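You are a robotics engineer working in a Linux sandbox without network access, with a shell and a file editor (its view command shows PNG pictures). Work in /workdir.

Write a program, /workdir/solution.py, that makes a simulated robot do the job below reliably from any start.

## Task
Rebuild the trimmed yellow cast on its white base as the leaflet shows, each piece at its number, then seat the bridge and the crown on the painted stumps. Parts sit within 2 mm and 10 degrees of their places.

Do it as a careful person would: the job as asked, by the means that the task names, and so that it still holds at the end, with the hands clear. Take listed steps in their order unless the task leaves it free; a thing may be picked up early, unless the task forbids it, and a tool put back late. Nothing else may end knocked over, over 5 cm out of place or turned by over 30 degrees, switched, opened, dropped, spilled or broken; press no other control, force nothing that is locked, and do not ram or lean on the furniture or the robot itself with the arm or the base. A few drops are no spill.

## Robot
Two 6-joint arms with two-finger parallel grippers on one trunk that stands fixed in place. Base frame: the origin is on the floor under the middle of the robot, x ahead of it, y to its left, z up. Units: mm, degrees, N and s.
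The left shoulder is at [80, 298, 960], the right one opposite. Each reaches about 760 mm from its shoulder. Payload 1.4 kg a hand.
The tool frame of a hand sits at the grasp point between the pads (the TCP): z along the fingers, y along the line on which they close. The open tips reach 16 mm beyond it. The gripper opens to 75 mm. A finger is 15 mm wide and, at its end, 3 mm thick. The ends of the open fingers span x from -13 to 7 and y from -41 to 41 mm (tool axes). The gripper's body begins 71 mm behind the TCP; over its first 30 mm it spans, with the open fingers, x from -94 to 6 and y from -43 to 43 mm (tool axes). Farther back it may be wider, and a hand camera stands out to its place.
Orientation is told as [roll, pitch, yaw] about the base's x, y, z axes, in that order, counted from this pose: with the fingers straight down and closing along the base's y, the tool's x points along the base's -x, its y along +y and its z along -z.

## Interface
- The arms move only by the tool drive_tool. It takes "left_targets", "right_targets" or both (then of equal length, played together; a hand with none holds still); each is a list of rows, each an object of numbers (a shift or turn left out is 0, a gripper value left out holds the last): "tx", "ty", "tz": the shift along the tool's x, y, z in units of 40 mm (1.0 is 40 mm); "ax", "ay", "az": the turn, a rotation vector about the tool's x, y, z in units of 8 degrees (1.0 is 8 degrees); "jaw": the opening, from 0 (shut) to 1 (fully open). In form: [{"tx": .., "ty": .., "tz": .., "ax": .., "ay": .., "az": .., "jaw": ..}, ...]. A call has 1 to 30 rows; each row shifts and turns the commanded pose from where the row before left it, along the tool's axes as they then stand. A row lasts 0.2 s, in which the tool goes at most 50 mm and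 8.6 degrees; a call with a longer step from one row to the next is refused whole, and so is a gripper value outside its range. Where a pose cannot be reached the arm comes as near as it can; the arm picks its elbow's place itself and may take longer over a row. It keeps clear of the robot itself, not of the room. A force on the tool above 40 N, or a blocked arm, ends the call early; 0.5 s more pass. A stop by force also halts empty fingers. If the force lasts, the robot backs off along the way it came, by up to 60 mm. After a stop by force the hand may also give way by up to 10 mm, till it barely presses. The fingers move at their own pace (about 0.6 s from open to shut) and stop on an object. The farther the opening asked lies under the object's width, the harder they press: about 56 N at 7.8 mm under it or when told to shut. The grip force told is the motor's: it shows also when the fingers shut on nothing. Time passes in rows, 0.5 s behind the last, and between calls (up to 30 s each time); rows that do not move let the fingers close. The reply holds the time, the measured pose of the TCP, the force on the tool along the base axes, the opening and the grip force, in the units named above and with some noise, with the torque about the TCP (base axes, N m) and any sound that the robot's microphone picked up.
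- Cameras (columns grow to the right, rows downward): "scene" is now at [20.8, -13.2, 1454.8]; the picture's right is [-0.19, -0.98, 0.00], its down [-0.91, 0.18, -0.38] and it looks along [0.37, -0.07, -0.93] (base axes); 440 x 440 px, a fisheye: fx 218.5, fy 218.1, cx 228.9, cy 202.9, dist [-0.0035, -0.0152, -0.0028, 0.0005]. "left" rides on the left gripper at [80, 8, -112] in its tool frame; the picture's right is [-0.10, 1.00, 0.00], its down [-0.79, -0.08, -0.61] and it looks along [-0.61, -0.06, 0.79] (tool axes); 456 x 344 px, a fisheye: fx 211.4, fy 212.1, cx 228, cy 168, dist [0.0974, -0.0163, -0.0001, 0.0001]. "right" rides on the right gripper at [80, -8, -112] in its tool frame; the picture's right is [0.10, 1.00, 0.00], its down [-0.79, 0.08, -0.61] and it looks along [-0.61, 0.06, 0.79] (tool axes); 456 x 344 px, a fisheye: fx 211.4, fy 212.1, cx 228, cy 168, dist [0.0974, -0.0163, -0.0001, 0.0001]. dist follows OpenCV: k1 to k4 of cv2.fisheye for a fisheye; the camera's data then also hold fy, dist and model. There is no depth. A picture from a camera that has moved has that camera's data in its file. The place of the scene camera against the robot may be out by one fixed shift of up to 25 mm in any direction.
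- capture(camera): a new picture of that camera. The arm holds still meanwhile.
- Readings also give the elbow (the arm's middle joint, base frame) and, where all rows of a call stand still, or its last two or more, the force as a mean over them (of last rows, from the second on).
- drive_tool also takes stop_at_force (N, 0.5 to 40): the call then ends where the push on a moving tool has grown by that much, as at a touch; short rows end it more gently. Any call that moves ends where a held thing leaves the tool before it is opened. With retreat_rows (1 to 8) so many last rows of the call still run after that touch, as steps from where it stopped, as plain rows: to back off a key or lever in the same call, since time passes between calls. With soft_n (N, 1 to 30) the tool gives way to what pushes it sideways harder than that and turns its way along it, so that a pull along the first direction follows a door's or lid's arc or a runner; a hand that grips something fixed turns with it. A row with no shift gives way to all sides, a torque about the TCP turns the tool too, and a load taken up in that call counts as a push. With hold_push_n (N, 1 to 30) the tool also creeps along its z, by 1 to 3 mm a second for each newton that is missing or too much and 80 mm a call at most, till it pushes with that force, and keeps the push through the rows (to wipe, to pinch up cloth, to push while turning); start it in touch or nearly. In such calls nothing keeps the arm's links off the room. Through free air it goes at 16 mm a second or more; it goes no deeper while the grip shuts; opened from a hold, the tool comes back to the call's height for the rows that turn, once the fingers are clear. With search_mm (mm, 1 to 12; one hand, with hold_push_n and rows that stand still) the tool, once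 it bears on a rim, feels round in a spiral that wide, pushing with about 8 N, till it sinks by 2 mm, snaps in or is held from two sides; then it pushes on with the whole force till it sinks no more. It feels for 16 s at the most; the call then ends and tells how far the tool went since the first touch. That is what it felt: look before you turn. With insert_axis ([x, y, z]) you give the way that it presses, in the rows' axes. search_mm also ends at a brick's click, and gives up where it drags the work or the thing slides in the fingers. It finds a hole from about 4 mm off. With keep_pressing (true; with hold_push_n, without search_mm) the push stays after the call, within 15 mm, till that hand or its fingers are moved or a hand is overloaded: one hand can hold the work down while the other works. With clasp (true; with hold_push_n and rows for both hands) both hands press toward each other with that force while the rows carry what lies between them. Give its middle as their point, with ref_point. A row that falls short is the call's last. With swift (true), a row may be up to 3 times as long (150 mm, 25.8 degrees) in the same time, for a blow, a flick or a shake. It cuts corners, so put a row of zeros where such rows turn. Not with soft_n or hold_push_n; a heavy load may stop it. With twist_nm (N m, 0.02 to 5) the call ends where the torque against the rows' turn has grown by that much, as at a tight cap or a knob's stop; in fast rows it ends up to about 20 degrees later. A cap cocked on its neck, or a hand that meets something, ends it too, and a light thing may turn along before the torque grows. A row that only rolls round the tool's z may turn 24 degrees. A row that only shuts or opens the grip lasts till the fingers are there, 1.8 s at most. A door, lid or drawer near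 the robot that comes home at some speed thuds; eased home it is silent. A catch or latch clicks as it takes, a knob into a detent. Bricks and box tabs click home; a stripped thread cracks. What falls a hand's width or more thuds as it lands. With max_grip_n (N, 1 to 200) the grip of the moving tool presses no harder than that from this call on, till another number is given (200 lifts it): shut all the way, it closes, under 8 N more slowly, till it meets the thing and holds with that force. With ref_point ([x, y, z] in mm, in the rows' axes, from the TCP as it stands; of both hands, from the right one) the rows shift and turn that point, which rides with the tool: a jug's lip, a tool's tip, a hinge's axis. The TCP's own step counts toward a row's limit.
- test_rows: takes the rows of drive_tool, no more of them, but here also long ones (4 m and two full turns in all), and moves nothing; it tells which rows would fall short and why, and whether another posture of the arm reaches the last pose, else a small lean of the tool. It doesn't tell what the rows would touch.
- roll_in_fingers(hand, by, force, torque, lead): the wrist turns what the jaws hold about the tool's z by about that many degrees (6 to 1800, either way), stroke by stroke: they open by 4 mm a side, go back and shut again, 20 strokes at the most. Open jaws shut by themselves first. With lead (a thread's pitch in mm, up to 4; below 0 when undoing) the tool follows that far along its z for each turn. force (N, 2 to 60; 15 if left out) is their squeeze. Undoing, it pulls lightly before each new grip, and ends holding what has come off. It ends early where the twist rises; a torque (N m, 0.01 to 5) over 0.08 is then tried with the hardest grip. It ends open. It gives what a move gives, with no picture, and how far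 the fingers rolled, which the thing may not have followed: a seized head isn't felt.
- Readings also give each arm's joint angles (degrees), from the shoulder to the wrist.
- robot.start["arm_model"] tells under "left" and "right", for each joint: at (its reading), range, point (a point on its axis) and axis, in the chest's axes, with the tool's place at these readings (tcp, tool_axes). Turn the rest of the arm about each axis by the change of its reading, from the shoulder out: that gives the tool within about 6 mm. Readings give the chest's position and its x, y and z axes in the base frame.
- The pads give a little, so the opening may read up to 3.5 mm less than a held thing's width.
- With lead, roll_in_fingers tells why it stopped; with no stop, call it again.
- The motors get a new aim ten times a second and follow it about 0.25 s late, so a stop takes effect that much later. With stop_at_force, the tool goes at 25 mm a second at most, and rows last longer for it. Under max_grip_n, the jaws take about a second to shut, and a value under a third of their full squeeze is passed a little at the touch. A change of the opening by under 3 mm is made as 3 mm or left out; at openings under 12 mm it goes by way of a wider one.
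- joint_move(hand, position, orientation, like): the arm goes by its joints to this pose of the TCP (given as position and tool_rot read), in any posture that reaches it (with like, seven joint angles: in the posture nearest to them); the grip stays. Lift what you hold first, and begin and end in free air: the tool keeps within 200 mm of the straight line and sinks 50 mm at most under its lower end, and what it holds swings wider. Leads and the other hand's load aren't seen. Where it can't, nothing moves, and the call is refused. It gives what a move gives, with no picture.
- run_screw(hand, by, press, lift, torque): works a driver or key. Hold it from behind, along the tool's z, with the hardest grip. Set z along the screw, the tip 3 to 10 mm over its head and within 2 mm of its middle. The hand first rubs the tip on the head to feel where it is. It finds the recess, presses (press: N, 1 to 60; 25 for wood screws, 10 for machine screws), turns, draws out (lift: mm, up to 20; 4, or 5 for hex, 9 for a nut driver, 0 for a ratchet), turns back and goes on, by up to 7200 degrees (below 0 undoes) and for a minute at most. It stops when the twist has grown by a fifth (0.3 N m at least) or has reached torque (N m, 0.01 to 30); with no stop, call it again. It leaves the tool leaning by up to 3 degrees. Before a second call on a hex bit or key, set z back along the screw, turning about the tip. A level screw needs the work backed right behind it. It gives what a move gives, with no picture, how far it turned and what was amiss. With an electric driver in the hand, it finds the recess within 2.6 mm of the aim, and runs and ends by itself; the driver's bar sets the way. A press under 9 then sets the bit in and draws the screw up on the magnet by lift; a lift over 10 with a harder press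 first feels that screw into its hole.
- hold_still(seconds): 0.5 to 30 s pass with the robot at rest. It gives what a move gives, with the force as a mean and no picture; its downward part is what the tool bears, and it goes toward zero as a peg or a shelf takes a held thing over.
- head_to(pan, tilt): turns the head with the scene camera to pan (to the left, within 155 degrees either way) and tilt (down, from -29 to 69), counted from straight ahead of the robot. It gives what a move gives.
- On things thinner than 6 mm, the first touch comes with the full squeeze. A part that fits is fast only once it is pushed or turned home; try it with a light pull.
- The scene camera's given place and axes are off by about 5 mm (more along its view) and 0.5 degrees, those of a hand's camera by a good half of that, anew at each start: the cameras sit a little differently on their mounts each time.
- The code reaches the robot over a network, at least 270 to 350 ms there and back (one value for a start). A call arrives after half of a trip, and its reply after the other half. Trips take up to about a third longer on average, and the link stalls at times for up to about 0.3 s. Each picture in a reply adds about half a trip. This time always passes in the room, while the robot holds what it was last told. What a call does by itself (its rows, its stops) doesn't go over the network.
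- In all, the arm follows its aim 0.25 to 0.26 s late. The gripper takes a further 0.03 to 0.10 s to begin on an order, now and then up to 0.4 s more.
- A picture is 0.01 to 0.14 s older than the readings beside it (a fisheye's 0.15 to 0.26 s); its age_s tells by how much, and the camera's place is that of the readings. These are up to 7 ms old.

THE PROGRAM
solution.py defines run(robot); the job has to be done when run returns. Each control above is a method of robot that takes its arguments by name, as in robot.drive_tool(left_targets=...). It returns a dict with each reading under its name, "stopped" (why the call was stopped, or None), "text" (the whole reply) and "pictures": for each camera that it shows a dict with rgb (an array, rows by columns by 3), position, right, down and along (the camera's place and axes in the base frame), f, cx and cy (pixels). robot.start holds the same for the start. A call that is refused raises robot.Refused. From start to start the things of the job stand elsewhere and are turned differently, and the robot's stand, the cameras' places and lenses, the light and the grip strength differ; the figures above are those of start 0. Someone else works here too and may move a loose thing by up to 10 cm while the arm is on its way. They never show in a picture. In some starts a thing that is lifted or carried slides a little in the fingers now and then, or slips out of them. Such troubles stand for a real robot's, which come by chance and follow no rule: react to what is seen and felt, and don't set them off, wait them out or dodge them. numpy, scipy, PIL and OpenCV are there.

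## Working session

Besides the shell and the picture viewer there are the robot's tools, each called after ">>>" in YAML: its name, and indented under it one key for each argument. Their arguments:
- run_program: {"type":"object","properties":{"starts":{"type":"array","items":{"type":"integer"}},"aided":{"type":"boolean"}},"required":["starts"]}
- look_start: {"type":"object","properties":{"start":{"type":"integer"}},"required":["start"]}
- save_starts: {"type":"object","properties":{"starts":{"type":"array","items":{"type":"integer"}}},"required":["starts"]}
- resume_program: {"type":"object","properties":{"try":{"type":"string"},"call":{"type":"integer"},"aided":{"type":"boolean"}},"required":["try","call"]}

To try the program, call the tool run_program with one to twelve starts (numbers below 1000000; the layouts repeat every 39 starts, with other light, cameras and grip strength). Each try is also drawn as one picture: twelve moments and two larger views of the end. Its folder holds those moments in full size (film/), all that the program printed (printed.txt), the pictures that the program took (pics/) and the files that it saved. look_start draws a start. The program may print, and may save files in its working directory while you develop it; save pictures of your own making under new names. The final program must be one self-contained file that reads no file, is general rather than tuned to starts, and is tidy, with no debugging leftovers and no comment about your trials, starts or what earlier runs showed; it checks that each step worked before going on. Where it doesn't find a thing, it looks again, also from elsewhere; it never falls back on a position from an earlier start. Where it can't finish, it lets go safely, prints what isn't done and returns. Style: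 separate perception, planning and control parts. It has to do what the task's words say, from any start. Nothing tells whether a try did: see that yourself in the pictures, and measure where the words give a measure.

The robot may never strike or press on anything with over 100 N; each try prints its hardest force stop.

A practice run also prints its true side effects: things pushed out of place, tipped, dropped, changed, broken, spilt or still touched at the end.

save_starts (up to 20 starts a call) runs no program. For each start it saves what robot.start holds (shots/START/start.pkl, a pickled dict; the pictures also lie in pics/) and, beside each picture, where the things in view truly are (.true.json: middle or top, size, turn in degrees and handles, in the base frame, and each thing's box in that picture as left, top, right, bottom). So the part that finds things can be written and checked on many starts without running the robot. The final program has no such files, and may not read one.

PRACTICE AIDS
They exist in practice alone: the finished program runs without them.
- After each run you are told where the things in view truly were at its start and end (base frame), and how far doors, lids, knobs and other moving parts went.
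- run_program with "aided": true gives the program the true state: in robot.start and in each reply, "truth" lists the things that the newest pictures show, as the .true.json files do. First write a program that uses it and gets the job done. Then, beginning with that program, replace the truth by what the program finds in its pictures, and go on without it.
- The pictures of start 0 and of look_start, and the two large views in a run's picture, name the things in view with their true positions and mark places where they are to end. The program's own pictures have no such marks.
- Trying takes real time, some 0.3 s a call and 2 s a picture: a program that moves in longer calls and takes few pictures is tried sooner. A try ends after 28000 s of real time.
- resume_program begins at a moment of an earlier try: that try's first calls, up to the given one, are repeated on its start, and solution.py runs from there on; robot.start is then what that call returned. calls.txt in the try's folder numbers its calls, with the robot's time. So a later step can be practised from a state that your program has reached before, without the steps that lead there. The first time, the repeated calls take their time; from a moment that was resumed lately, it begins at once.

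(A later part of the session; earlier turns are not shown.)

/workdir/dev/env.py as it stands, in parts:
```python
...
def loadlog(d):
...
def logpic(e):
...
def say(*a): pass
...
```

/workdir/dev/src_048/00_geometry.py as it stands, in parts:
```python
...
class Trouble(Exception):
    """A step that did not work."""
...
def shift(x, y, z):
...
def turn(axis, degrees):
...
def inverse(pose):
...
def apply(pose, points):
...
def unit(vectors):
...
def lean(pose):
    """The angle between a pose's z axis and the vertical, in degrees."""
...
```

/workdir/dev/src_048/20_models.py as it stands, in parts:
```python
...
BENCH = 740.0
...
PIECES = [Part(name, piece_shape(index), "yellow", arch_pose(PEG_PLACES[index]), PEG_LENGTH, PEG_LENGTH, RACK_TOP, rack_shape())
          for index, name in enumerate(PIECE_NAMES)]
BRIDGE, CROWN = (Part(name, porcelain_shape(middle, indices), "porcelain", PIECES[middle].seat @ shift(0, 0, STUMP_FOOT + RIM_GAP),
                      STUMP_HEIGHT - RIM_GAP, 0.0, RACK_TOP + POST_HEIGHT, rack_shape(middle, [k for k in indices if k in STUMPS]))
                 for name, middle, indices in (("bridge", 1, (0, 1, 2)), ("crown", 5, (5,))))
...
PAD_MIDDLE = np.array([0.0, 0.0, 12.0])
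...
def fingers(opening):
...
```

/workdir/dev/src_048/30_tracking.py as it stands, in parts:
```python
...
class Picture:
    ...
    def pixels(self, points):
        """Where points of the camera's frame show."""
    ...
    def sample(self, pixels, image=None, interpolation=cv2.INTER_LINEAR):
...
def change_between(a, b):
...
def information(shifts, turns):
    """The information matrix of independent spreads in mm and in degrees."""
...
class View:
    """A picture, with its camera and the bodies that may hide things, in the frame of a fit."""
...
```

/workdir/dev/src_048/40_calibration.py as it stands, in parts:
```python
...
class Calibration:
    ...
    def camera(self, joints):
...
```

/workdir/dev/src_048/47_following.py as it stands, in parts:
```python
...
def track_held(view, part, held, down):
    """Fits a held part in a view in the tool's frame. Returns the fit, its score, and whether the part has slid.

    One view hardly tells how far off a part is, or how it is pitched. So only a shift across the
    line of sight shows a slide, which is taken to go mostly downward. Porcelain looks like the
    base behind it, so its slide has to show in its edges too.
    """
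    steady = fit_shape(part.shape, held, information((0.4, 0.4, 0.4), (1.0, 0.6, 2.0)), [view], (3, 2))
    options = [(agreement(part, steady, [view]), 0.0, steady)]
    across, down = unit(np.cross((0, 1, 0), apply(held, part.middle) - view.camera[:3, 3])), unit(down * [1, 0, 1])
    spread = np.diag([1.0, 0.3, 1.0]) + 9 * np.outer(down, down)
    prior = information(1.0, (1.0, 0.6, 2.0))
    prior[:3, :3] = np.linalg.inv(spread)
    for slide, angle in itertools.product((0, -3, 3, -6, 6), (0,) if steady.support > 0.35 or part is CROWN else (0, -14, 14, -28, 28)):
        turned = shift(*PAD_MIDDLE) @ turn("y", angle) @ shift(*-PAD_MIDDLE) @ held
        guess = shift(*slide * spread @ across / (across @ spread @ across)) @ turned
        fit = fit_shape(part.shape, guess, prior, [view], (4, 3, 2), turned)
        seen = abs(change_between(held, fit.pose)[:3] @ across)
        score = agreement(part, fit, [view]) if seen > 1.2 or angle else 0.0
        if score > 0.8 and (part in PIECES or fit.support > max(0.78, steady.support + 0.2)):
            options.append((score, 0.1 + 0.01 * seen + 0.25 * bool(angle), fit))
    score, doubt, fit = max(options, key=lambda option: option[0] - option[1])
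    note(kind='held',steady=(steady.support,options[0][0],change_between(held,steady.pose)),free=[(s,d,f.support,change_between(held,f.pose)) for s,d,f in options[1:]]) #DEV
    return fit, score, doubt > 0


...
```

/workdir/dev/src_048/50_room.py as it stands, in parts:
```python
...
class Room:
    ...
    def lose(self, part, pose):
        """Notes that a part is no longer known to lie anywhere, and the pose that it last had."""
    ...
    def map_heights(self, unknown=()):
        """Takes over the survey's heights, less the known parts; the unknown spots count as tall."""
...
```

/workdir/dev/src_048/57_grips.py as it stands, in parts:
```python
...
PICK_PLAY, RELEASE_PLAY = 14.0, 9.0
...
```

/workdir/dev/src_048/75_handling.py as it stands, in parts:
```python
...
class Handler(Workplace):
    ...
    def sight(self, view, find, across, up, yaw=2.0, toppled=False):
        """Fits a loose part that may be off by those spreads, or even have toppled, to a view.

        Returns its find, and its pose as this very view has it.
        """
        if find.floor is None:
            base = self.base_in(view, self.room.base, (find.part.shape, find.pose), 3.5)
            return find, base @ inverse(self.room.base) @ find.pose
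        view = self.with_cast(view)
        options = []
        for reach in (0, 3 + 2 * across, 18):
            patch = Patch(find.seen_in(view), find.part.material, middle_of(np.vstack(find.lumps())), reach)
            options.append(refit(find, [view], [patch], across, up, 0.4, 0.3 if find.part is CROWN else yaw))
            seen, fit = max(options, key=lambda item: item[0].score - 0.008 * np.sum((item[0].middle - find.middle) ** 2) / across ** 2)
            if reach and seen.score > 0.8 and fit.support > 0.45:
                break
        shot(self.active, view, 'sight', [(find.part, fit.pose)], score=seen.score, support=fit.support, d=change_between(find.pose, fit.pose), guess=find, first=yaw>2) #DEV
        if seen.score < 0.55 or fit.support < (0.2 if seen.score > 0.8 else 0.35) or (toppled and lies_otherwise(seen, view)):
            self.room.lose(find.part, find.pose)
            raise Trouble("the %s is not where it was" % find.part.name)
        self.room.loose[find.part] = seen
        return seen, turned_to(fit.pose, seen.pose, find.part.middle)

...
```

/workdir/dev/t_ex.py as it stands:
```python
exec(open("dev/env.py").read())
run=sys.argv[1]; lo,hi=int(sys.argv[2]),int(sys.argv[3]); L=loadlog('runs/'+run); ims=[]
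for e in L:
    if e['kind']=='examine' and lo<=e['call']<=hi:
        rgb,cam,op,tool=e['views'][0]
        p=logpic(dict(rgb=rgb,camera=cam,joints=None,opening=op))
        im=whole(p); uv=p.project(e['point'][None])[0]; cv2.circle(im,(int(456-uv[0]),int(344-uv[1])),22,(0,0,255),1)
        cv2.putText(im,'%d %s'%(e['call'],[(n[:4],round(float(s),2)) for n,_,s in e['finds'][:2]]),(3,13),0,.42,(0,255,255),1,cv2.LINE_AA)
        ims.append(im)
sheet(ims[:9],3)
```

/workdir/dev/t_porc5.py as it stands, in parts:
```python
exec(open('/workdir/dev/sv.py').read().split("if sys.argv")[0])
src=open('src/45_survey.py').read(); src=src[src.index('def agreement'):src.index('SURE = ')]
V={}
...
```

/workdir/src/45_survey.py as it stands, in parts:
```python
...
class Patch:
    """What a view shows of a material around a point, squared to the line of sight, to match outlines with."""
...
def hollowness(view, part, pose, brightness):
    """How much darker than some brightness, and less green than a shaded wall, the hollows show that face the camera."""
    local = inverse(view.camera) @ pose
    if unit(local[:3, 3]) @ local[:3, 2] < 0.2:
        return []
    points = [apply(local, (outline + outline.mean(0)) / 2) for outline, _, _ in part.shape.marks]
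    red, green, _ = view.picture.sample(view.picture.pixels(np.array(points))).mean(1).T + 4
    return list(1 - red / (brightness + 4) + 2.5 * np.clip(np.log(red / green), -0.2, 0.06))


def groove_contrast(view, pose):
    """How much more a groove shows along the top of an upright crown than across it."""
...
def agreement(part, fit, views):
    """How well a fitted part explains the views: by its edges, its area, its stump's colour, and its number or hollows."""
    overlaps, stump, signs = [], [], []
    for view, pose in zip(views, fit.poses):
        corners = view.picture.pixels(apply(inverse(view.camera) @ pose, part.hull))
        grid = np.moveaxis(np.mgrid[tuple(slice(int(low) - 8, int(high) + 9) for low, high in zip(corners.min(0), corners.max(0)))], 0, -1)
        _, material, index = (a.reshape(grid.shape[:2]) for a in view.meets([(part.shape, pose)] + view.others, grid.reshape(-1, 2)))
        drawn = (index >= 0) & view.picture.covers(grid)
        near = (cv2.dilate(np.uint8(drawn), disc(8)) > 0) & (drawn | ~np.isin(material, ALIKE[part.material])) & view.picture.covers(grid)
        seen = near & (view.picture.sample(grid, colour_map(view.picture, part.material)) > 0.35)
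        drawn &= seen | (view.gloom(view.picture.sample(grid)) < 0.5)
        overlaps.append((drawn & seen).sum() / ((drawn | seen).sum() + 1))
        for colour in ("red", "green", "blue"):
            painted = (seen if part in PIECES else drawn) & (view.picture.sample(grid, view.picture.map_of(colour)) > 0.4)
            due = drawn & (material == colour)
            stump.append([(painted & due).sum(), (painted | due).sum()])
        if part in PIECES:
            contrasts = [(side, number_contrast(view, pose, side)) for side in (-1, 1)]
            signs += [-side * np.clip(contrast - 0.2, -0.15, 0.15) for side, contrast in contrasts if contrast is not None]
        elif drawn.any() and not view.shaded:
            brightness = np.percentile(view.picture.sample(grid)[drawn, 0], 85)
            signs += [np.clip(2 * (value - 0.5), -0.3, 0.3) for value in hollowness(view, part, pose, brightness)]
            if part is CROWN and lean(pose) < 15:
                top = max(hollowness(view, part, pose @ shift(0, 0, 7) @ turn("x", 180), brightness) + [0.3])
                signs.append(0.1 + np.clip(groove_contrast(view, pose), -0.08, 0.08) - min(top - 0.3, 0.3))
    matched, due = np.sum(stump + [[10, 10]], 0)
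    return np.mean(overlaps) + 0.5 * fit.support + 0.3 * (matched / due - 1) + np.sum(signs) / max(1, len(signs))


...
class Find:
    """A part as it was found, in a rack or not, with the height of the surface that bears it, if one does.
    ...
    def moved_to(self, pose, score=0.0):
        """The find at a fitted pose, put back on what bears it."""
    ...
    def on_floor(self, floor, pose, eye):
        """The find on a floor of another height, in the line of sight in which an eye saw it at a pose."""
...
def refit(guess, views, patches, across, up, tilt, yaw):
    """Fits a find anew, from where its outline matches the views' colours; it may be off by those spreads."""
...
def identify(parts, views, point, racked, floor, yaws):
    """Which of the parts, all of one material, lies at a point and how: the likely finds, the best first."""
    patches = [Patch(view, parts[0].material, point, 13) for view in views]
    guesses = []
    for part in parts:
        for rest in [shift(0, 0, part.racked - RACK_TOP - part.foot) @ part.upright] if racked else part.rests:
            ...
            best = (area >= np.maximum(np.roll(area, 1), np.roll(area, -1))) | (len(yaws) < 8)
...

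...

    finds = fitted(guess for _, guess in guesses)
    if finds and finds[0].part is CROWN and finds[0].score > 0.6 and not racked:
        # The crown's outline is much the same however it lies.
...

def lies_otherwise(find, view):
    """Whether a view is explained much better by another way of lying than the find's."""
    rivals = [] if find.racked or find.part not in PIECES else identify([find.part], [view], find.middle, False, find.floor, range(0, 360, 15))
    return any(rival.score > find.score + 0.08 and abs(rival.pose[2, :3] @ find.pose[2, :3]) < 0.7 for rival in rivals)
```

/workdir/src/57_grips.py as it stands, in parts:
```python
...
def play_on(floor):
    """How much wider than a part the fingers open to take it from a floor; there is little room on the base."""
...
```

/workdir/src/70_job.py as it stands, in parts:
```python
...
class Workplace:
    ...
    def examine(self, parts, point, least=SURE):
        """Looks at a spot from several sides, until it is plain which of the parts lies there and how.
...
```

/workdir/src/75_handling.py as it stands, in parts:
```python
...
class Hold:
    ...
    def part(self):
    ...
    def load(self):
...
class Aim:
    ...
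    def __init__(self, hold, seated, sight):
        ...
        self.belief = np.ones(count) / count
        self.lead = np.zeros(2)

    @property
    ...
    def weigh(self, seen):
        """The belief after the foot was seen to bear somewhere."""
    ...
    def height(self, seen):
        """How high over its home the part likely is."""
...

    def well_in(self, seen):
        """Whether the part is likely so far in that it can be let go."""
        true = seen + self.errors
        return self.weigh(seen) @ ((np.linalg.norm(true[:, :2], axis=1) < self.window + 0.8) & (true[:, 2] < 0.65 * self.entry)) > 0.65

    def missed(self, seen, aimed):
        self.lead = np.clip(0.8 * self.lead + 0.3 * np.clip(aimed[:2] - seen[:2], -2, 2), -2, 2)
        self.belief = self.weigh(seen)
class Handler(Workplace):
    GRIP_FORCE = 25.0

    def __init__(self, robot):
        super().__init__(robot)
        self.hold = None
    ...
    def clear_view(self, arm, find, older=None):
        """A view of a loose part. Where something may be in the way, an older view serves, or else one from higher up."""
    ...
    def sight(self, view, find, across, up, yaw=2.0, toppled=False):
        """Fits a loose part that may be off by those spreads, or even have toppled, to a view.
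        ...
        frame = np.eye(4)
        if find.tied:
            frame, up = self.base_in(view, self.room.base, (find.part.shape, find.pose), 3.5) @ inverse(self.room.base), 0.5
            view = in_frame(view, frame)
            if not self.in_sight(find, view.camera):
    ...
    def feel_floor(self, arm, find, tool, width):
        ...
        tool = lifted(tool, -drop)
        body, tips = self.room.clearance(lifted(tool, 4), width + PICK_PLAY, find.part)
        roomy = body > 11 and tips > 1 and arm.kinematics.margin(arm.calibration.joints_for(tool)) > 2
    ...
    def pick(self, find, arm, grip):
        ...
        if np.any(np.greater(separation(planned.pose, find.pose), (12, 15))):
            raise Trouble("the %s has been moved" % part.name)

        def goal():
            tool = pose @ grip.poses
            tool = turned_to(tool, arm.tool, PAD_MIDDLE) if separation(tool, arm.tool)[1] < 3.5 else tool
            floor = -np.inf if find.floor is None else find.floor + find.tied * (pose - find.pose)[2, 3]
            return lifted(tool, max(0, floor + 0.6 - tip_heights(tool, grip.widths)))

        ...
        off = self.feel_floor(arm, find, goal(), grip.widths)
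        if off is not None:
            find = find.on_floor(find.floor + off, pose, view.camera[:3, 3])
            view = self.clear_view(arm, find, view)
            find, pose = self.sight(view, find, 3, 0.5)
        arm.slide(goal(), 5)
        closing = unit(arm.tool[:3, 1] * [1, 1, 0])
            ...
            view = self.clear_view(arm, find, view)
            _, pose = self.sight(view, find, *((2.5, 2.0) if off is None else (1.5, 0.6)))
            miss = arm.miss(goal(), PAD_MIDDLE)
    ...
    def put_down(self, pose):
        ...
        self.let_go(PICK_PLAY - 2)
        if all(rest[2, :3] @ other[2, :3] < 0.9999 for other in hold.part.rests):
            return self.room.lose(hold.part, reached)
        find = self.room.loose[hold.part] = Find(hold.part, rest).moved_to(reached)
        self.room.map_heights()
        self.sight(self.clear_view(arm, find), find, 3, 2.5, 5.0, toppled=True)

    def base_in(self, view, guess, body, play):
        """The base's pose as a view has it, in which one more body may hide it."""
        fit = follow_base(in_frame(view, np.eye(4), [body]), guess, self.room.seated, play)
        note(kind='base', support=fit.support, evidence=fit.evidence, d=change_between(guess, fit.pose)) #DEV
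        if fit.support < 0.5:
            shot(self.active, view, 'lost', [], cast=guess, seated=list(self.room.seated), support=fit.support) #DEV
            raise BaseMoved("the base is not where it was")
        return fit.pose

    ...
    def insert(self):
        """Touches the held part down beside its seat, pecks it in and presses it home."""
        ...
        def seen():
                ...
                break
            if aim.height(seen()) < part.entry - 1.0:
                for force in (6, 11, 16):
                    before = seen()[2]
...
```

```bash
cd /workdir && cat > dev/ex.py <<'E'
import sys; sys.path.insert(0,'dev'); from ed import *
sub('75_handling','''        if find.tied:
            return None
        drop =''','''        if find.floor is None:
            return None
        drop =''',
'''width + PICK_PLAY, find.part)''','''width + play_on(find.floor), find.part)''',
'''            floor = -np.inf if find.floor is None else find.floor + find.tied * (pose - find.pose)[2, 3]
''','',
'''            raise Trouble("the %s has been moved" % part.name)

''','''            raise Trouble("the %s has been moved" % part.name)
        floor = -np.inf if find.floor is None else find.floor

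''',
'''        if off is not None:
            find = find.on_floor(find.floor + off, pose, view.camera[:3, 3])
            view = self.clear_view(arm, find, view)
            find, pose = self.sight(view, find, 3, 0.5)
''','''        floor += self.USUAL_TOUCH if off is None else off
        # The crown is too small to show its own height.
        spreads = (2.5, 2.0) if off is None and part is not CROWN else (1.5, 0.6)
        if not find.tied:
            find = find.on_floor(floor, pose, view.camera[:3, 3])
            view = self.clear_view(arm, find, view)
            find, pose = self.sight(view, find, 3, spreads[1] - 0.1)
''',
'''*((2.5, 2.0) if off is None else (1.5, 0.6)))''','''*spreads)''',
'''    GRIP_FORCE = 25.0
''','''    GRIP_FORCE = 25.0
    # The arms sag, so that the fingers meet a floor about this much higher than they are read to.
    USUAL_TOUCH = 1.7
''')
E
python dev/ex.py; for s in 23 27 28; do echo == $s; awk '/CK 8/{f=1} f' runs/048_start$s/say.txt | grep -E " (in|out|pick) " | cut -c1-420; done
```

```text
== 23
671 pick crown right  tilt 7 off None tries 4 [-1.5 1.1 0.1] w 10.3 9.2 9.0 F 33.2 sc 1.34 sank [0.7 0.5 0.4]
718 out  [-0.7 -1.2 6.6] [-0. 0.4 5.6] [-1.8 0.3 2.1] P[-2.5 0.4 1.4] P[-2.8 0.4 0.7] [-2. -0.4 0.9] [0.8 0.1 2.5] [-1.6 -0.1 1.3] [-3.1 0.2 0.5] [-1.3 0.2 1.7] [-1.5 -0.2 1.1] [-1.9 -0.1 1.2] [-3.1 -0.9 1.2] [-1.4 -0.1 1.]
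755 pick crown right  tilt -22 off 1.4 tries 0 [1.1 -0.3 0.7] w 10.3 9.2 9.2 F 33.9 sc 1.22 sank [-0.2 -0.1 -0.1]
793 out  [0.8 -3.1 6.7] [1.1 -0. 6.5] [1.2 1.1 6.9] [2.8 -0.5 5.8] [3.7 -0. 6.5] [2.6 0.1 6.] [2.9 0.4 6.5] [0.7 0.2 7.] [3.1 0.6 6.5] [1.7 -0.7 6.3] [3.6 0.7 6.5] [0.7 -0.2 6.2]
828 pick crown right  tilt -23 off 1.3 tries 0 [0.5 -1.1 0.6] w 10.3 9.2 9.2 F 33.8 sc 1.29 sank [0.1 -0.3 -0.1]
866 out  [-0.7 -2.2 5.3] [1.1 0.1 5.8] [0.1 0.2 6.] [2. 0.3 5.8] [1.6 0.3 5.1] [-0.1 -0.3 5.5] [2.7 -0. 5.4] [0.8 -0.2 5.9] [1.1 -0.3 5.2] [0.3 -0.3 5.3] [1.8 -0.8 5.4] [2.2 1. 5.4]
910 pick crown right  tilt -22 off 1.2 tries 2 [1.2 -0.9 -0.4] w 10.3 9.6 9.0 F 22.3 sc 1.11 sank [0.1 0.1 0.1]
950 out  [0.7 -2.6 6.8] [2.4 0.9 6.5] [2.9 -0.9 6.1] [1.1 -0.3 6.6] [2.6 0.8 6.4] [2.8 1.4 6.5] [3.1 0.2 6.6] [2.8 -1.9 6.2] [2.5 -0.4 6.1] [1.7 0.4 6.9] [1.5 -0.2 6.8] [2.5 0.2 7.4]
1011 pick crown right  tilt 7 off 0.8 tries 1 [0.3 0.1 0.8] w 9.7 9.0 8.8 F 23.7 sc 1.37 sank [0.6 0.1 0.7]
1046 pick crown right  tilt -22 off 1.2 tries 2 [0.2 1.3 0.2] w 10.3 10.0 9.6 F 23.1 sc 1.20 sank [0.4 0.1 0.2]
1080 out  [1.7 -4.3 4.8] [-1. 2.5 4.6] [1.5 0.7 4.2] [1.4 -0.3 4.5] [0. 0.4 4.3] [0.6 0.1 4.5] [0.4 -0.2 4.7] [-0.8 -0.8 5.1] [1.7 0.2 4.6] [-1.1 0.8 4.7] [2. -0.4 4.9] [1. 0.4 5.5]
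1115 pick crown right  tilt 7 off 0.8 tries 0 [-0.1 -0.7 0.7] w 10.3 9.6 8.8 F 30.1 sc 1.19 sank [-0.5 -0.1 0.4]
1151 out  [1.2 -3.3 8.3] [-0. -0.6 5.9] [-0.1 0.9 5.9] [-0.1 0.1 5.5] [-0. 0.5 5.9] [2. 0.1 6.3] [0.1 0.5 5.9] [-0.3 -0. 5.7] [1.6 0.1 6.3] [2.1 -0.2 6.1] [-0.3 -0.1 5.7] [0.8 -0.2 8.1]
1196 pick crown right  tilt -38 off 1.5 tries 3 [0.1 -1.7 0.6] w 11.0 11.0 10.6 F 23.6 sc 1.09 sank [-0.2 0. 0.1]
1234 out  [-0.1 0.8 6.2] [2.2 0.8 6.5] [-0.3 2.2 6.3] [1.6 0.9 5.9] [0.6 2.3 6.8] [1.9 1.5 6.] [1.3 1.7 6.2] [1.5 1.2 6.] [2.1 1.9 6.7] [0.3 2.8 6.9] [0.2 3.8 6.5] [0.8 2.8 7.]
== 27
755 pick crown left  tilt 7 off 3.0 tries 1 [0.7 -1. 0.3] w 9.7 9.1 8.6 F 21.8 sc 1.13 sank [0.1 -0.1 0.5]
793 pick crown left  tilt 0 off 3.6 tries 3 [0. -1.5 0.6] w 10.1 8.6 8.6 F 39.4 sc 1.13 sank [-0.1 0.1 -0.1]
828 out  [1.2 -2.2 9.3] [-0.4 -0. 9.4] [3.4 -0.8 9.4] [1.2 -0.3 7.4] [2.6 -0.2 8.7] [1. -0.8 7.1] [1.1 -0.6 7.1] [2.4 -0.7 7.7] [1.7 -0.4 8.5] [1. -0.1 7.1] [0.9 -0.9 7.] [1. -0. 7.8]
866 out  [-0.6 -1.2 8.9] [3.5 0.7 1.6] [0.7 -0.8 1.4] [1.8 -1.1 1.8] [0.2 0.1 1.7] [0.8 0.1 1.2] [-0.1 0.1 1.4] [0.5 0.8 1.2] [1.2 0.5 1.5] [0.5 -0.2 1.1] [0.8 0.4 1.5] [1.5 -0.5 1.4]
939 pick crown left  tilt -15 off 3.5 tries 0 [-1. -0.9 0.7] w 10.3 10.2 10.2 F 22.9 sc 1.22 sank [0.3 -0.2 0.3]
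963 in  [-1.2 -1.4 7.8] [1.7 -0.6 8.1] [1.4 -0.1 8.] [2.6 -1.7 3.4] P[3.5 -1.2 3.9] P[3.2 -1.3 3.9] aim [3.1 -0.3 7.6] h 0.6 [1.6 -3.6 -1.4]
== 28
967 pick crown right  tilt 22 off None tries 2 [-0.1 -0.1 -0.2] w 10.2 9.4 9.0 F 20.6 sc 1.39 sank [0.5 0.3 0.8]
1011 out  [-0.2 -4.1 3.7] [-2.4 -0. -0.3] P[-2.4 0.1 -0.9] P[-2.7 0.2 -1.3] P[-2.4 -0. -1.4] [-2. 0. -1.] [-1.9 0.3 -1.] [-2. -0. -1.4] [-1.7 -0.3 -1.1] [-1.5 -0.1 -1.2] [-1.1 -0.3 -0.7] [-0.9 -0.1 -1.] [-1. 0.1 -1.] [-1. -0.9 -0.5] [-0.7 -0.6 -0.1]
1096 pick molar piece left  tilt -45 off 1.9 tries 1 [0.3 -0.7 0.9] w 14.0 13.3 13.0 F 17.7 sc 0.68 sank [0.1 -0.1 0.1]
1133 pick molar piece left  tilt 0 off -0.8 tries 1 [2. 0.6 1.1] w 14.0 13.8 13.4 F 21.7 sc 1.36 sank [0.3 -0.1 0.2]
1162 pick molar piece right  tilt 0 off 1.9 tries 0 [-0.3 0.3 1.1] w 14.0 13.8 13.4 F 21.4 sc 1.38 sank [-1.1 -1.1 -0.4]
1184 in  [2.8 -2.6 10.] [-0.9 -0. 5.2] P[-0.4 0.1 0.8] P[-0.9 0.3 0.1] aim [0.3 0.1 10.1] h 0.0 [3.2 -0.3 1.]
1270 pick crown right  tilt 0 off 1.6 tries 2 [0. -0.6 0.1] w 10.1 9.4 9.0 F 21.3 sc 1.06 sank [-0.1 -0. 0.1]
1290 in  [1.1 -3.4 8.] [-0.2 1.3 1.8] P[-0.3 0.2 1.3] P[-0.1 0.2 1.2] aim [1.1 0.1 6.4] h 0.1 [0.3 0.4 1.5]
```

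```bash
cd /workdir && cat > dev/ex.py <<'E'
import sys; sys.path.insert(0,'dev'); from ed import *
sub('75_handling','''        self.lead = np.zeros(2)
''','''        self.lead, self.landings, self.hollow = np.zeros(2), [], not part.foot
''',
'''    def well_in(self, seen):
        """Whether the part is likely so far in that it can be let go."""
        true = seen + self.errors
        return self.weigh(seen) @ ((np.linalg.norm(true[:, :2], axis=1) < self.window + 0.8) & (true[:, 2] < 0.65 * self.entry)) > 0.65

    def missed(self, seen, aimed):
''','''    def drop(self, seen):
        """The share of its entry by which a hollow part is lower than in all its landings; it cannot get so low but over its stump."""
        return (min(self.landings) - seen[2]) / self.entry if self.hollow and self.landings and abs(seen[1]) < 4 else 0.0

    def entered(self, seen):
        return self.height(seen) < self.entry - 1.0 or self.drop(seen) > 0.75

    def well_in(self, seen):
        """Whether the part is likely so far in that it can be let go."""
        true = seen + self.errors
        inside = (np.linalg.norm(true[:, :2], axis=1) < self.window + 0.8) & (true[:, 2] < 0.65 * self.entry)
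        return self.weigh(seen) @ inside > 0.65 or self.drop(seen) > 0.9

    def missed(self, seen, aimed):
        self.landings += [seen[2]] * int(self.drop(seen) <= 0.75)
''',
'''            if aim.height(seen()) < part.entry - 1.0:
''','''            if aim.entered(seen()):
''')
E
python dev/ex.py; python dev/t_cr7.py; python dev/t_dump.py 048_start27 793 829 crown | grep held | cut -c1-130
```

```text
994 0 0.86 sup 0.53 [np.float64(0.66), np.float64(0.85), np.float64(0.46), np.float64(0.75)]
994 180 0.55 sup 0.63 [np.float64(0.31), np.float64(0.44), np.float64(0.15), np.float64(0.29)]
1277 0 0.77 sup 0.50 [np.float64(1.01), np.float64(0.5), np.float64(0.54), np.float64(0.7)]
1277 180 0.69 sup 0.67 [np.float64(0.76), np.float64(0.26), np.float64(0.6), np.float64(0.51)]
796 held tip [393.   56.  774.8] seen [394.1  57.5 773.8] ([391.0, 56.0, 771.0], 41.0, 0)
800 held tip [442.4 168.6 832.8] seen [440.8 167.8 831.8] ([440.0, 168.0, 831.0], -159.0, 1)
802 held tip [440.9 171.  826.8] seen [439.4 170.6 825.6] ([439.0, 170.0, 825.0], -160.0, 1)
804 held tip [439.2 169.  820.5] seen [437.4 168.3 819.5] ([437.0, 168.0, 819.0], -160.0, 1)
806 held tip [439.8 169.7 819.3] seen [438.4 168.9 818.3] ([438.0, 168.0, 819.0], -160.0, 1)
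808 held tip [441.7 167.7 819.5] seen [440.4 167.  818.9] ([440.0, 167.0, 819.0], -159.0, 1)
810 held tip [438.2 167.2 819.6] seen [437.  165.8 818.6] ([436.0, 166.0, 819.0], -160.0, 1)
812 held tip [440.4 167.3 817.3] seen [438.9 167.  816.4] ([439.0, 166.0, 816.0], -160.0, 1)
814 held tip [440.  166.7 814.1] seen [438.7 165.9 818. ] ([438.0, 166.0, 813.0], -161.0, 1)
816 held tip [440.5 166.9 812.4] seen [439.  166.2 816.4] ([439.0, 166.0, 812.0], -162.0, 2)
818 held tip [440.5 166.6 812.1] seen [439.1 166.  815.9] ([439.0, 166.0, 812.0], -161.0, 2)
820 held tip [440.7 166.4 812.4] seen [439.2 166.  816.2] ([439.0, 166.0, 812.0], -162.0, 2)
822 held tip [441.1 166.5 812.2] seen [439.8 165.6 816.2] ([439.0, 166.0, 812.0], -161.0, 2)
824 held tip [440.9 166.7 812. ] seen [439.5 165.8 816. ] ([439.0, 166.0, 812.0], -161.0, 2)
826 held tip [441.2 166.8 812.1] seen [439.6 166.5 815.9] ([439.0, 166.0, 812.0], -161.0, 1)
828 held tip [441.1 166.6 812.1] seen [439.8 165.6 816.3] ([439.0, 166.0, 812.0], -160.0, 1)
```

View /workdir/dev/a.png

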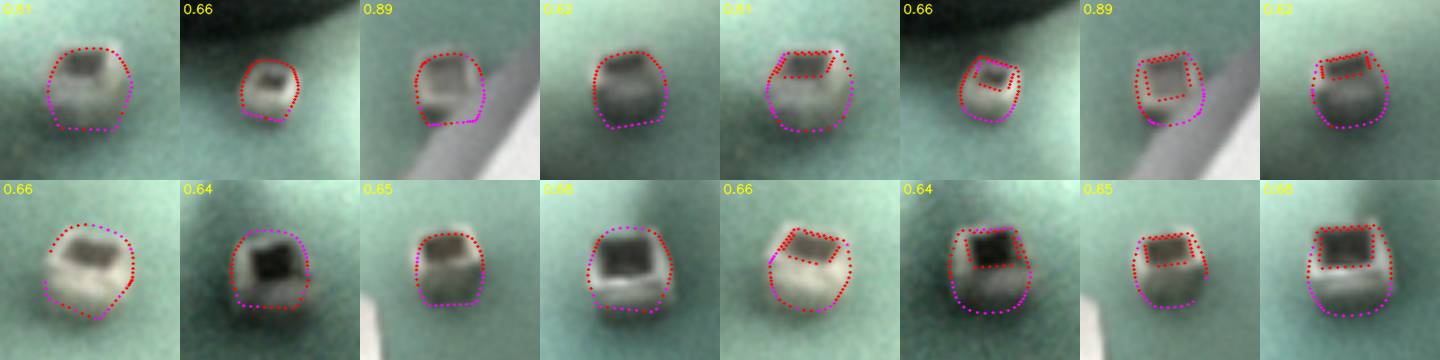

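```bash
cd /workdir && python dev/sv.py 048_start27 808 818 held 5 28; python - <<'E'
exec(open("dev/env.py").read())
import os
for d in sorted(glob.glob('runs/04[0-8]_*')):
    if not os.path.exists(d+'/log.pkl'): continue
    sl=[int(l.split()[0]) for l in open(d+'/say.txt') if ' slid ' in l]
    if not sl: continue
    L=[e for e in loadlog(d) if e['kind']=='shot' and e['what']=='held']
    for c in sl:
        k=[i for i,e in enumerate(L) if e['call']==c]
        if not k: continue
        e=L[k[0]]; p=e['parts'][0][0]
        if p in PIECES: continue
        def intool(e):
            t=[t for t in e.get('truth') or [] if p.name in t['name']]
            return np.array(t[0]['centre'])-apply(e['tool'],PAD_MIDDLE) if t else np.full(3,np.nan)
        prev=L[k[0]-1]; first=prev['parts'][0][0] is not p or c-prev['call']>12
        print(d[5:],c,p.name,'first' if first else '     ','d',(e['tool'][:3,:3]@e['d'][:3]).round(1),'true',(intool(e)-intool(prev)).round(0) if not first else '', 'sc %.2f %.2f'%(e['score'],e['support']))
E
```

```text
041_start1 899 crown first d [-0.4  0.8 -2.4] true  sc 1.15 0.89
041_start9 806 crown       d [ 0.1 -1.1 -5.2] true [ 5.  0. -1.] sc 1.03 0.85
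041_start9 895 crown       d [0.3 0.4 2.3] true [-0.  0.  0.] sc 1.17 0.75
043_start18 572 crown first d [ 1.4  2.  -0.9] true  sc 1.26 0.80
043_start18 676 crown       d [-0.8 -1.4 -1.1] true [-0. -0.  1.] sc 1.25 0.80
043_start18 733 crown       d [ 1.7  2.3 -0.3] true [ 0.  1. -1.] sc 1.31 0.85
043_start5 787 crown first d [ 1.2 -1.3  5.1] true  sc 1.22 0.78
048_start27 814 crown       d [0.2 0.2 4.9] true [-1.  1.  0.] sc 1.30 0.80
048_start27 838 crown       d [-0.   0.3 -5.4] true [-0.  0. -0.] sc 1.30 0.82
```

View /workdir/dev/a.png

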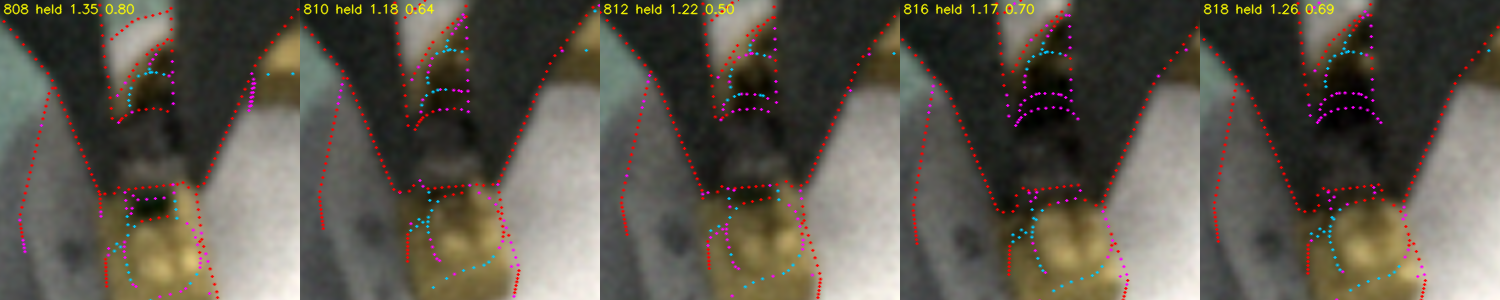

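```bash
cd /workdir && cat > dev/ex.py <<'E'
import sys; sys.path.insert(0,'dev'); from ed import *
sub('47_following','''    base behind it, so its slide has to show in its edges too.''','''    base behind it, so its slide has to show in its edges too, and cannot go upward.''',
'''        seen = abs(change_between(held, fit.pose)[:3] @ across)
''','''        moved = change_between(held, fit.pose)[:3]
        seen = abs(moved @ across)
''',
'''(part in PIECES or fit.support > max(0.78, steady.support + 0.2)):''','''(part in PIECES or (fit.support > max(0.78, steady.support + 0.2) and moved @ down > 0)):''')
E
python dev/ex.py; cat > dev/t_cr8.py <<'E'
exec(open("/workdir/dev/env.py").read())
C=pickle.load(open('dev/crowns.pkl','rb'))
if len(C)<43:
    L=loadlog('runs/048_start23')
    for grp,pt in (((994,996,999,1001),(493,-167)),((1277,1279,1282,1284),(366,-159))):
        C.append(dict(views=[e['views'][0] for e in L if e['kind']=='examine' and e['call'] in grp],point=np.r_[pt,744.5],truth=dict(centre=[*pt,744.5],tilt=180,yaw=0)))
    pickle.dump(C,open('dev/crowns.pkl','wb'))
print(len(C),[int(o['truth']['tilt']) for o in C])
out=[]
for k,o in enumerate(C):
    t=o['truth']
    if 20<t['tilt']<160 or k==0: continue
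    views=[]
    for rgb,cam,op,tool in o['views']:
        p=logpic(dict(rgb=rgb,camera=cam,joints=None,opening=op)); views.append(View(p,cam,[(fingers(op),tool)],information(2.5,1.0)))
    pt=t['centre'][:2]; patches=[Patch(v,'porcelain',np.r_[pt,744.5],13) for v in views]
    rest=[r for r in CROWN.rests if r[2,2]<-.9][0]
    f,fit=max((refit(Find(CROWN,shift(*pt,BENCH)@turn('z',y)@rest,False,BENCH),views,patches,7,1,8,15) for y in range(0,180,30)),key=lambda a:a[1].support)
    row=[]
    for v,T in zip(views,fit.poses):
        local=inverse(v.camera)@T; o_=CROWN.shape.marks[0][0]; m=o_.mean(0)
        s=lambda P:v.picture.sample(v.picture.pixels(apply(local,P)))+4
        inner=s((o_+m)/2).mean(0); 
        allp=s(CROWN.shape.points); b=np.percentile(allp[:,0],85)
        row.append('%.2f/%.2f/%+.2f'%(unit(v.camera[:3,3]-f.middle)[2],1-inner[0]/b,np.log(inner[0]/inner[1])))
    print(k,'t%d'%t['tilt'],'sup %.2f'%fit.support,' '.join(row))
E
python dev/t_cr8.py | cut -c1-200
```

```text
44 [0, 0, 115, 175, 90, 90, 90, 0, 175, 0, 0, 0, 0, 0, 0, 0, 175, 90, 0, 90, 0, 0, 172, 172, 0, 0, 175, 0, 175, 90, 0, 90, 0, 175, 108, 0, 175, 89, 175, 175, 0, 175, 180, 180]
1 t0 sup 0.63 0.64/0.06/+0.01 0.66/0.06/+0.01
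3 t175 sup 0.72 0.64/0.48/+0.04 0.67/0.54/+0.04
7 t0 sup 0.60 0.64/0.10/+0.05 0.68/0.15/+0.02 0.67/0.11/+0.03 0.42/0.03/-0.01
8 t175 sup 0.73 0.67/0.65/+0.02 0.65/0.45/+0.02 0.64/0.59/+0.06 0.61/0.56/+0.02
9 t0 sup 0.53 0.59/0.02/-0.02 0.48/0.16/+0.01 0.77/0.04/-0.02 0.49/0.09/+0.02
10 t0 sup 0.56 0.68/0.09/-0.00 0.66/0.18/+0.02 0.62/0.02/+0.01 0.69/-0.02/+0.03
11 t0 sup 0.59 0.67/0.04/+0.04 0.66/0.15/-0.02 0.61/0.09/+0.01 0.67/0.08/+0.02
12 t0 sup 0.56 0.67/0.08/+0.05 0.67/0.06/-0.03 0.60/0.07/+0.05 0.66/0.04/+0.01
13 t0 sup 0.57 0.66/0.04/+0.04 0.66/0.05/-0.02 0.61/0.11/+0.03 0.65/0.07/+0.03
14 t0 sup 0.56 0.64/0.01/+0.03 0.66/-0.04/+0.02 0.60/0.06/+0.02 0.65/0.05/+0.01
15 t0 sup 0.52 0.65/0.05/+0.02 0.64/0.07/+0.04 0.74/0.10/+0.04 0.60/0.05/-0.02
16 t175 sup 0.71 0.66/0.56/+0.06 0.65/0.77/-0.02 0.60/0.52/+0.06 0.62/0.42/-0.02
18 t0 sup 0.52 0.68/0.11/-0.01 0.66/-0.02/+0.04 0.67/0.08/+0.02 0.52/0.21/-0.03
20 t0 sup 0.56 0.66/0.09/-0.01 0.66/0.02/+0.04 0.63/0.04/+0.03 0.62/0.10/+0.01
21 t0 sup 0.56 0.67/0.14/+0.01 0.67/0.17/-0.00 0.60/0.11/+0.00 0.70/0.11/+0.03
22 t172 sup 0.72 0.68/0.40/+0.04 0.64/0.70/-0.03 0.66/0.39/+0.07 0.51/0.67/-0.02
23 t172 sup 0.87 0.62/0.48/+0.03 0.68/0.40/+0.03
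24 t0 sup 0.63 0.66/0.10/+0.01 0.65/0.12/-0.02 0.66/0.03/+0.02 0.75/0.06/+0.01
25 t0 sup 0.55 0.66/0.12/+0.04 0.66/0.08/+0.02 0.64/0.12/+0.04 0.66/0.17/+0.04
26 t175 sup 0.77 0.66/0.59/+0.05 0.67/0.39/+0.05 0.66/0.65/+0.04 0.52/0.67/+0.00
27 t0 sup 0.56 0.67/0.11/+0.01 0.64/0.04/+0.02 0.67/0.02/+0.04 0.66/0.06/+0.04
28 t175 sup 0.76 0.66/0.75/-0.01 0.65/0.43/+0.04 0.67/0.39/+0.04 0.74/0.49/-0.00
30 t0 sup 0.58 0.64/0.05/+0.04 0.65/0.10/-0.02 0.67/0.06/+0.02 0.63/0.08/-0.01
32 t0 sup 0.63 0.65/0.06/+0.03 0.69/-0.01/+0.03 0.64/0.09/+0.04 0.50/0.04/+0.03
33 t175 sup 0.72 0.67/0.67/+0.02 0.67/0.42/+0.04 0.64/0.61/+0.05 0.51/0.73/+0.00
35 t0 sup 0.61 0.66/0.10/+0.03 0.69/0.10/+0.03 0.64/0.05/+0.04 0.64/0.07/+0.02
36 t175 sup 0.74 0.64/0.68/-0.00 0.64/0.53/+0.04 0.66/0.45/+0.03 0.66/0.64/+0.04
38 t175 sup 0.76 0.66/0.71/-0.04 0.64/0.34/+0.04 0.61/0.45/+0.01 0.66/0.41/+0.05
39 t175 sup 0.75 0.65/0.59/+0.00 0.65/0.36/+0.04 0.66/0.34/+0.05 0.72/0.49/+0.01
40 t0 sup 0.59 0.66/0.12/+0.03 0.66/0.07/-0.00 0.68/0.03/+0.02 0.61/0.11/+0.04
41 t175 sup 0.78 0.67/0.65/+0.02 0.67/0.54/+0.03 0.66/0.44/+0.04 0.61/0.50/+0.07
42 t180 sup 0.63 0.60/0.38/-0.03 0.66/0.37/-0.01 0.89/0.26/+0.00 0.61/0.36/-0.02
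43 t180 sup 0.68 0.65/0.43/+0.01 0.64/0.68/-0.08 0.67/0.48/+0.03 0.68/0.59/-0.04
```

```bash
cd /workdir && cat > dev/ex.py <<'E'
import sys; sys.path.insert(0,'dev'); from ed import *
sub('45_survey','''    """How much darker than some brightness, and less green than a shaded wall, the hollows show that face the camera."""''',
'''    """How much darker than some brightness, and less green than a shaded wall, the hollows show that face the camera.

    A hollow that opens upward is lit, and no wall can be taken for it.
    """''',
'''    return list(1 - red / (brightness + 4) + 2.5 * np.clip(np.log(red / green), -0.2, 0.06))''',
'''    return list(1 - red / (brightness + 4) + (0.24 if lean(pose) > 155 else 2.5 * np.clip(np.log(red / green), -0.2, 0.06)))''',
'''brightness) + [0.3])
                signs.append(0.1 + np.clip(groove_contrast(view, pose), -0.08, 0.08) - min(top - 0.3, 0.3))''',
'''brightness) + [0.45])
                signs.append(0.1 + np.clip(groove_contrast(view, pose), -0.08, 0.08) - min(1.5 * (top - 0.45), 0.3))''')
sub('75_handling','''        if all(rest[2, :3] @ other[2, :3] < 0.9999 for other in hold.part.rests):
            return self.room.lose(hold.part, reached)
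        find = self.room.loose[hold.part] = Find(hold.part, rest).moved_to(reached)
        self.room.map_heights()
        self.sight(self.clear_view(arm, find), find, 3, 2.5, 5.0, toppled=True)
''','''        self.room.lose(hold.part, reached)
        if any(rest[2, :3] @ other[2, :3] > 0.9999 for other in hold.part.rests):
            self.check_rest(arm, Find(hold.part, rest).moved_to(reached))

    def check_rest(self, arm, find):
        """Makes sure that a part stays as it was put down. Porcelain may tumble on the spot, which shows only from the sides."""
        seen = None if find.part in PIECES else self.examine([find.part], find.middle)
        tumbled = seen is not None and seen.pose[2, :3] @ find.pose[2, :3] < 0.85
        self.room.loose[find.part] = seen if tumbled else find
        self.room.map_heights()
        if find.part in PIECES:
            self.sight(self.clear_view(arm, find), find, 3, 2.5, 5.0, toppled=True)
''')
sub('45_survey','''    rivals = [] if find.racked or find.part not in PIECES else identify([find.part], [view], find.middle, False, find.floor, range(0, 360, 15))''',
'''    rivals = identify([find.part], [view], find.middle, False, find.floor, range(0, 360, 15))''')
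E
python dev/ex.py; (python dev/t_cr6.py "range(1,23)" > dev/o1.txt &  python dev/t_cr6.py "range(23,44)" > dev/o2.txt; wait); cat dev/o1.txt dev/o2.txt | cut -c1-90
```

```text
1 t0 f0 OK  [1.14, 1.05, 1.0, 0.75] face -0.7 yaw 0 1s
2 t115 f111 OK  [1.24, 1.05, 1.36, 1.05] face 0.4  1s
3 t175 f164 OK  [0.68, 0.88, 1.03, 1.21] face 0.8  1s
4 t90 f92 OK  [1.01, 1.17, 0.91, 0.57] face 0.8  1s
5 t90 f87 OK  [1.19, 1.37, 1.06, 0.66] face 0.7  1s
6 t90 f91 OK  [1.14, 1.31, 1.27, 0.64] face 0.7  1s
7 t0 f0 OK  [1.11, 0.75, 0.66, 0.52] face -0.4 yaw -4 2s
8 t175 f175 OK  [0.69, 0.63, 0.68, 1.31] face 0.7  2s
9 t0 f0 OK  [1.07, 0.92, 0.66, 0.51] face -0.5 yaw 1 2s
10 t0 f0 OK  [1.19, 0.89, 0.7, 0.7] face -0.6 yaw -17 2s
11 t0 f0 OK  [1.17, 0.79, 0.65, 0.6] face -0.6 yaw -1 2s
12 t0 f0 OK  [1.15, 0.84, 0.65, 0.59] face -0.6 yaw 9 2s
13 t0 f0 OK  [1.09, 0.79, 0.82, 0.58] face -0.6 yaw -2 2s
14 t0 f0 OK  [1.15, 0.78, 0.75, 0.59] face -0.6 yaw 5 2s
15 t0 f0 OK  [1.17, 0.83, 0.72, 0.6] face -0.6 yaw 0 2s
16 t175 f172 OK  [0.71, 0.55, 0.74, 1.18] face 0.8  2s
17 t90 f89 OK  [1.22, 1.44, 0.88, 0.68] face 0.7  2s
18 t0 f0 OK  [1.18, 0.72, 0.68, 0.71] face -0.5 yaw 0 2s
19 t90 f88 OK  [1.28, 1.42, 0.99, 0.72] face 0.6  2s
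20 t0 f0 OK  [1.14, 0.78, 0.67, 0.62] face -0.6 yaw 13 2s
21 t0 f0 OK  [1.09, 0.56, 0.64, 0.63] face -0.6 yaw 3 2s
22 t172 f171 OK  [0.72, 0.49, 0.59, 1.2] face 0.7  2s
23 t172 f167 OK  [0.86, 0.99, 1.12, 1.22] face 0.7  1s
24 t0 f0 OK  [1.2, 0.83, 0.73, 0.71] face -0.7 yaw -4 3s
25 t0 f0 OK  [1.07, 0.67, 0.6, 0.59] face -0.6 yaw -16 3s
26 t175 f171 OK  [0.71, 0.62, 0.69, 1.28] face 0.7  3s
27 t0 f0 OK  [1.16, 0.8, 0.67, 0.57] face -0.6 yaw 0 2s
28 t175 f176 OK  [0.75, 0.62, 0.65, 1.28] face 0.7  2s
29 t90 f89 OK  [1.15, 1.36, 0.87, 0.71] face 0.7  2s
30 t0 f0 OK  [1.05, 0.61, 0.58, 0.46] face -0.6 yaw -3 2s
31 t90 f87 OK  [1.22, 1.38, 0.8, 0.71] face 0.7  2s
32 t0 f0 OK  [1.01, 0.63, 0.63, 0.51] face -0.5 yaw -20 2s
33 t175 f176 OK  [0.61, 0.55, 0.67, 1.23] face 0.7  2s
34 t108 f108 OK  [1.04, 1.01, 1.26, 0.65] face 0.9  2s
35 t0 f0 OK  [1.13, 0.63, 0.65, 0.6] face -0.7 yaw 0 2s
36 t175 f174 OK  [0.77, 0.77, 0.67, 1.29] face 0.7  2s
37 t89 f93 OK  [1.06, 1.37, 0.54] face 0.7  2s
38 t175 f176 OK  [0.76, 0.93, 0.63, 1.27] face 0.7  2s
39 t175 f170 OK  [0.83, 0.7, 0.66, 1.32] face 0.8  2s
40 t0 f0 OK  [1.1, 0.65, 0.65, 0.63] face -0.6 yaw -3 2s
41 t175 f175 OK  [0.82, 0.69, 0.91, 1.35] face 0.7  2s
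42 t180 f168 OK  [0.77, 0.72, 0.54, 0.96] face 0.9  2s
43 t180 f128 BAD [0.34, 0.51] face 1.0  1s
```

```bash
cd /workdir && python - <<'E'
import sys; sys.path.insert(0,'dev'); from ed import *
sub('45_survey','finds[0].score > 0.6 and not racked','finds[0].score > 0.45 and not racked')
E
python dev/t_cr6.py "[43]"; python dev/t_tr.py 048_start23 1234 1600 crown | cut -c1-130 | head -20; python dev/t_ex.py 048_start23 1280 1420
```

```text
43 t180 f176 OK  [0.58, 0.47, 0.5, 1.04] face 0.7  2s
1234     true [ 433 -107  817] t174 y46 | held [ 434 -108  817] l2 1.12
1234 TROUBLE the crown does not go in
1234 out [-0.1 0.8 6.2] [2.2 0.8 6.5] [-0.3 2.2 6.3] [1.6 0.9 5.9] [0.6 2.3 6.8] [1.9 1.5 6.] [1.3 1.7 6.2] [1.5 1.2 6.] [2.1 1.9 
1243 put 0 [0. 0.] 1 [-0.7 0.4 2.2 -0.1 -0. 0.1] -0.3
1249     true [ 366 -159  744] t175 y61 | sight [ 366 -155  741] l0 1.13
1259     true [ 366 -159  744] t175 y61 | sight [ 367 -157  743] l0 0.39
1259 TROUBLE the crown is not where it was
1279     exam l0 [0. 0.] 0.85
1282     exam l0 [0. 0.] 0.85
1284     exam l177 [ 0. -0.] 0.84
1315     exam l0 [0. 0.] 1.07
1317     exam l179 [-0.  0.] 0.88
1354 survey anew
1417     exam l89 [-0.1  1. ] 1.08
1419     exam l84 [1.  0.1] 0.97
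1419 TROUBLE no grip takes the crown to its seat
1432 TROUBLE no grip takes the crown to its seat
1444 TROUBLE no grip takes the crown to its seat
1457 TROUBLE no grip takes the crown to its seat
1469 cpu 340 t None
```

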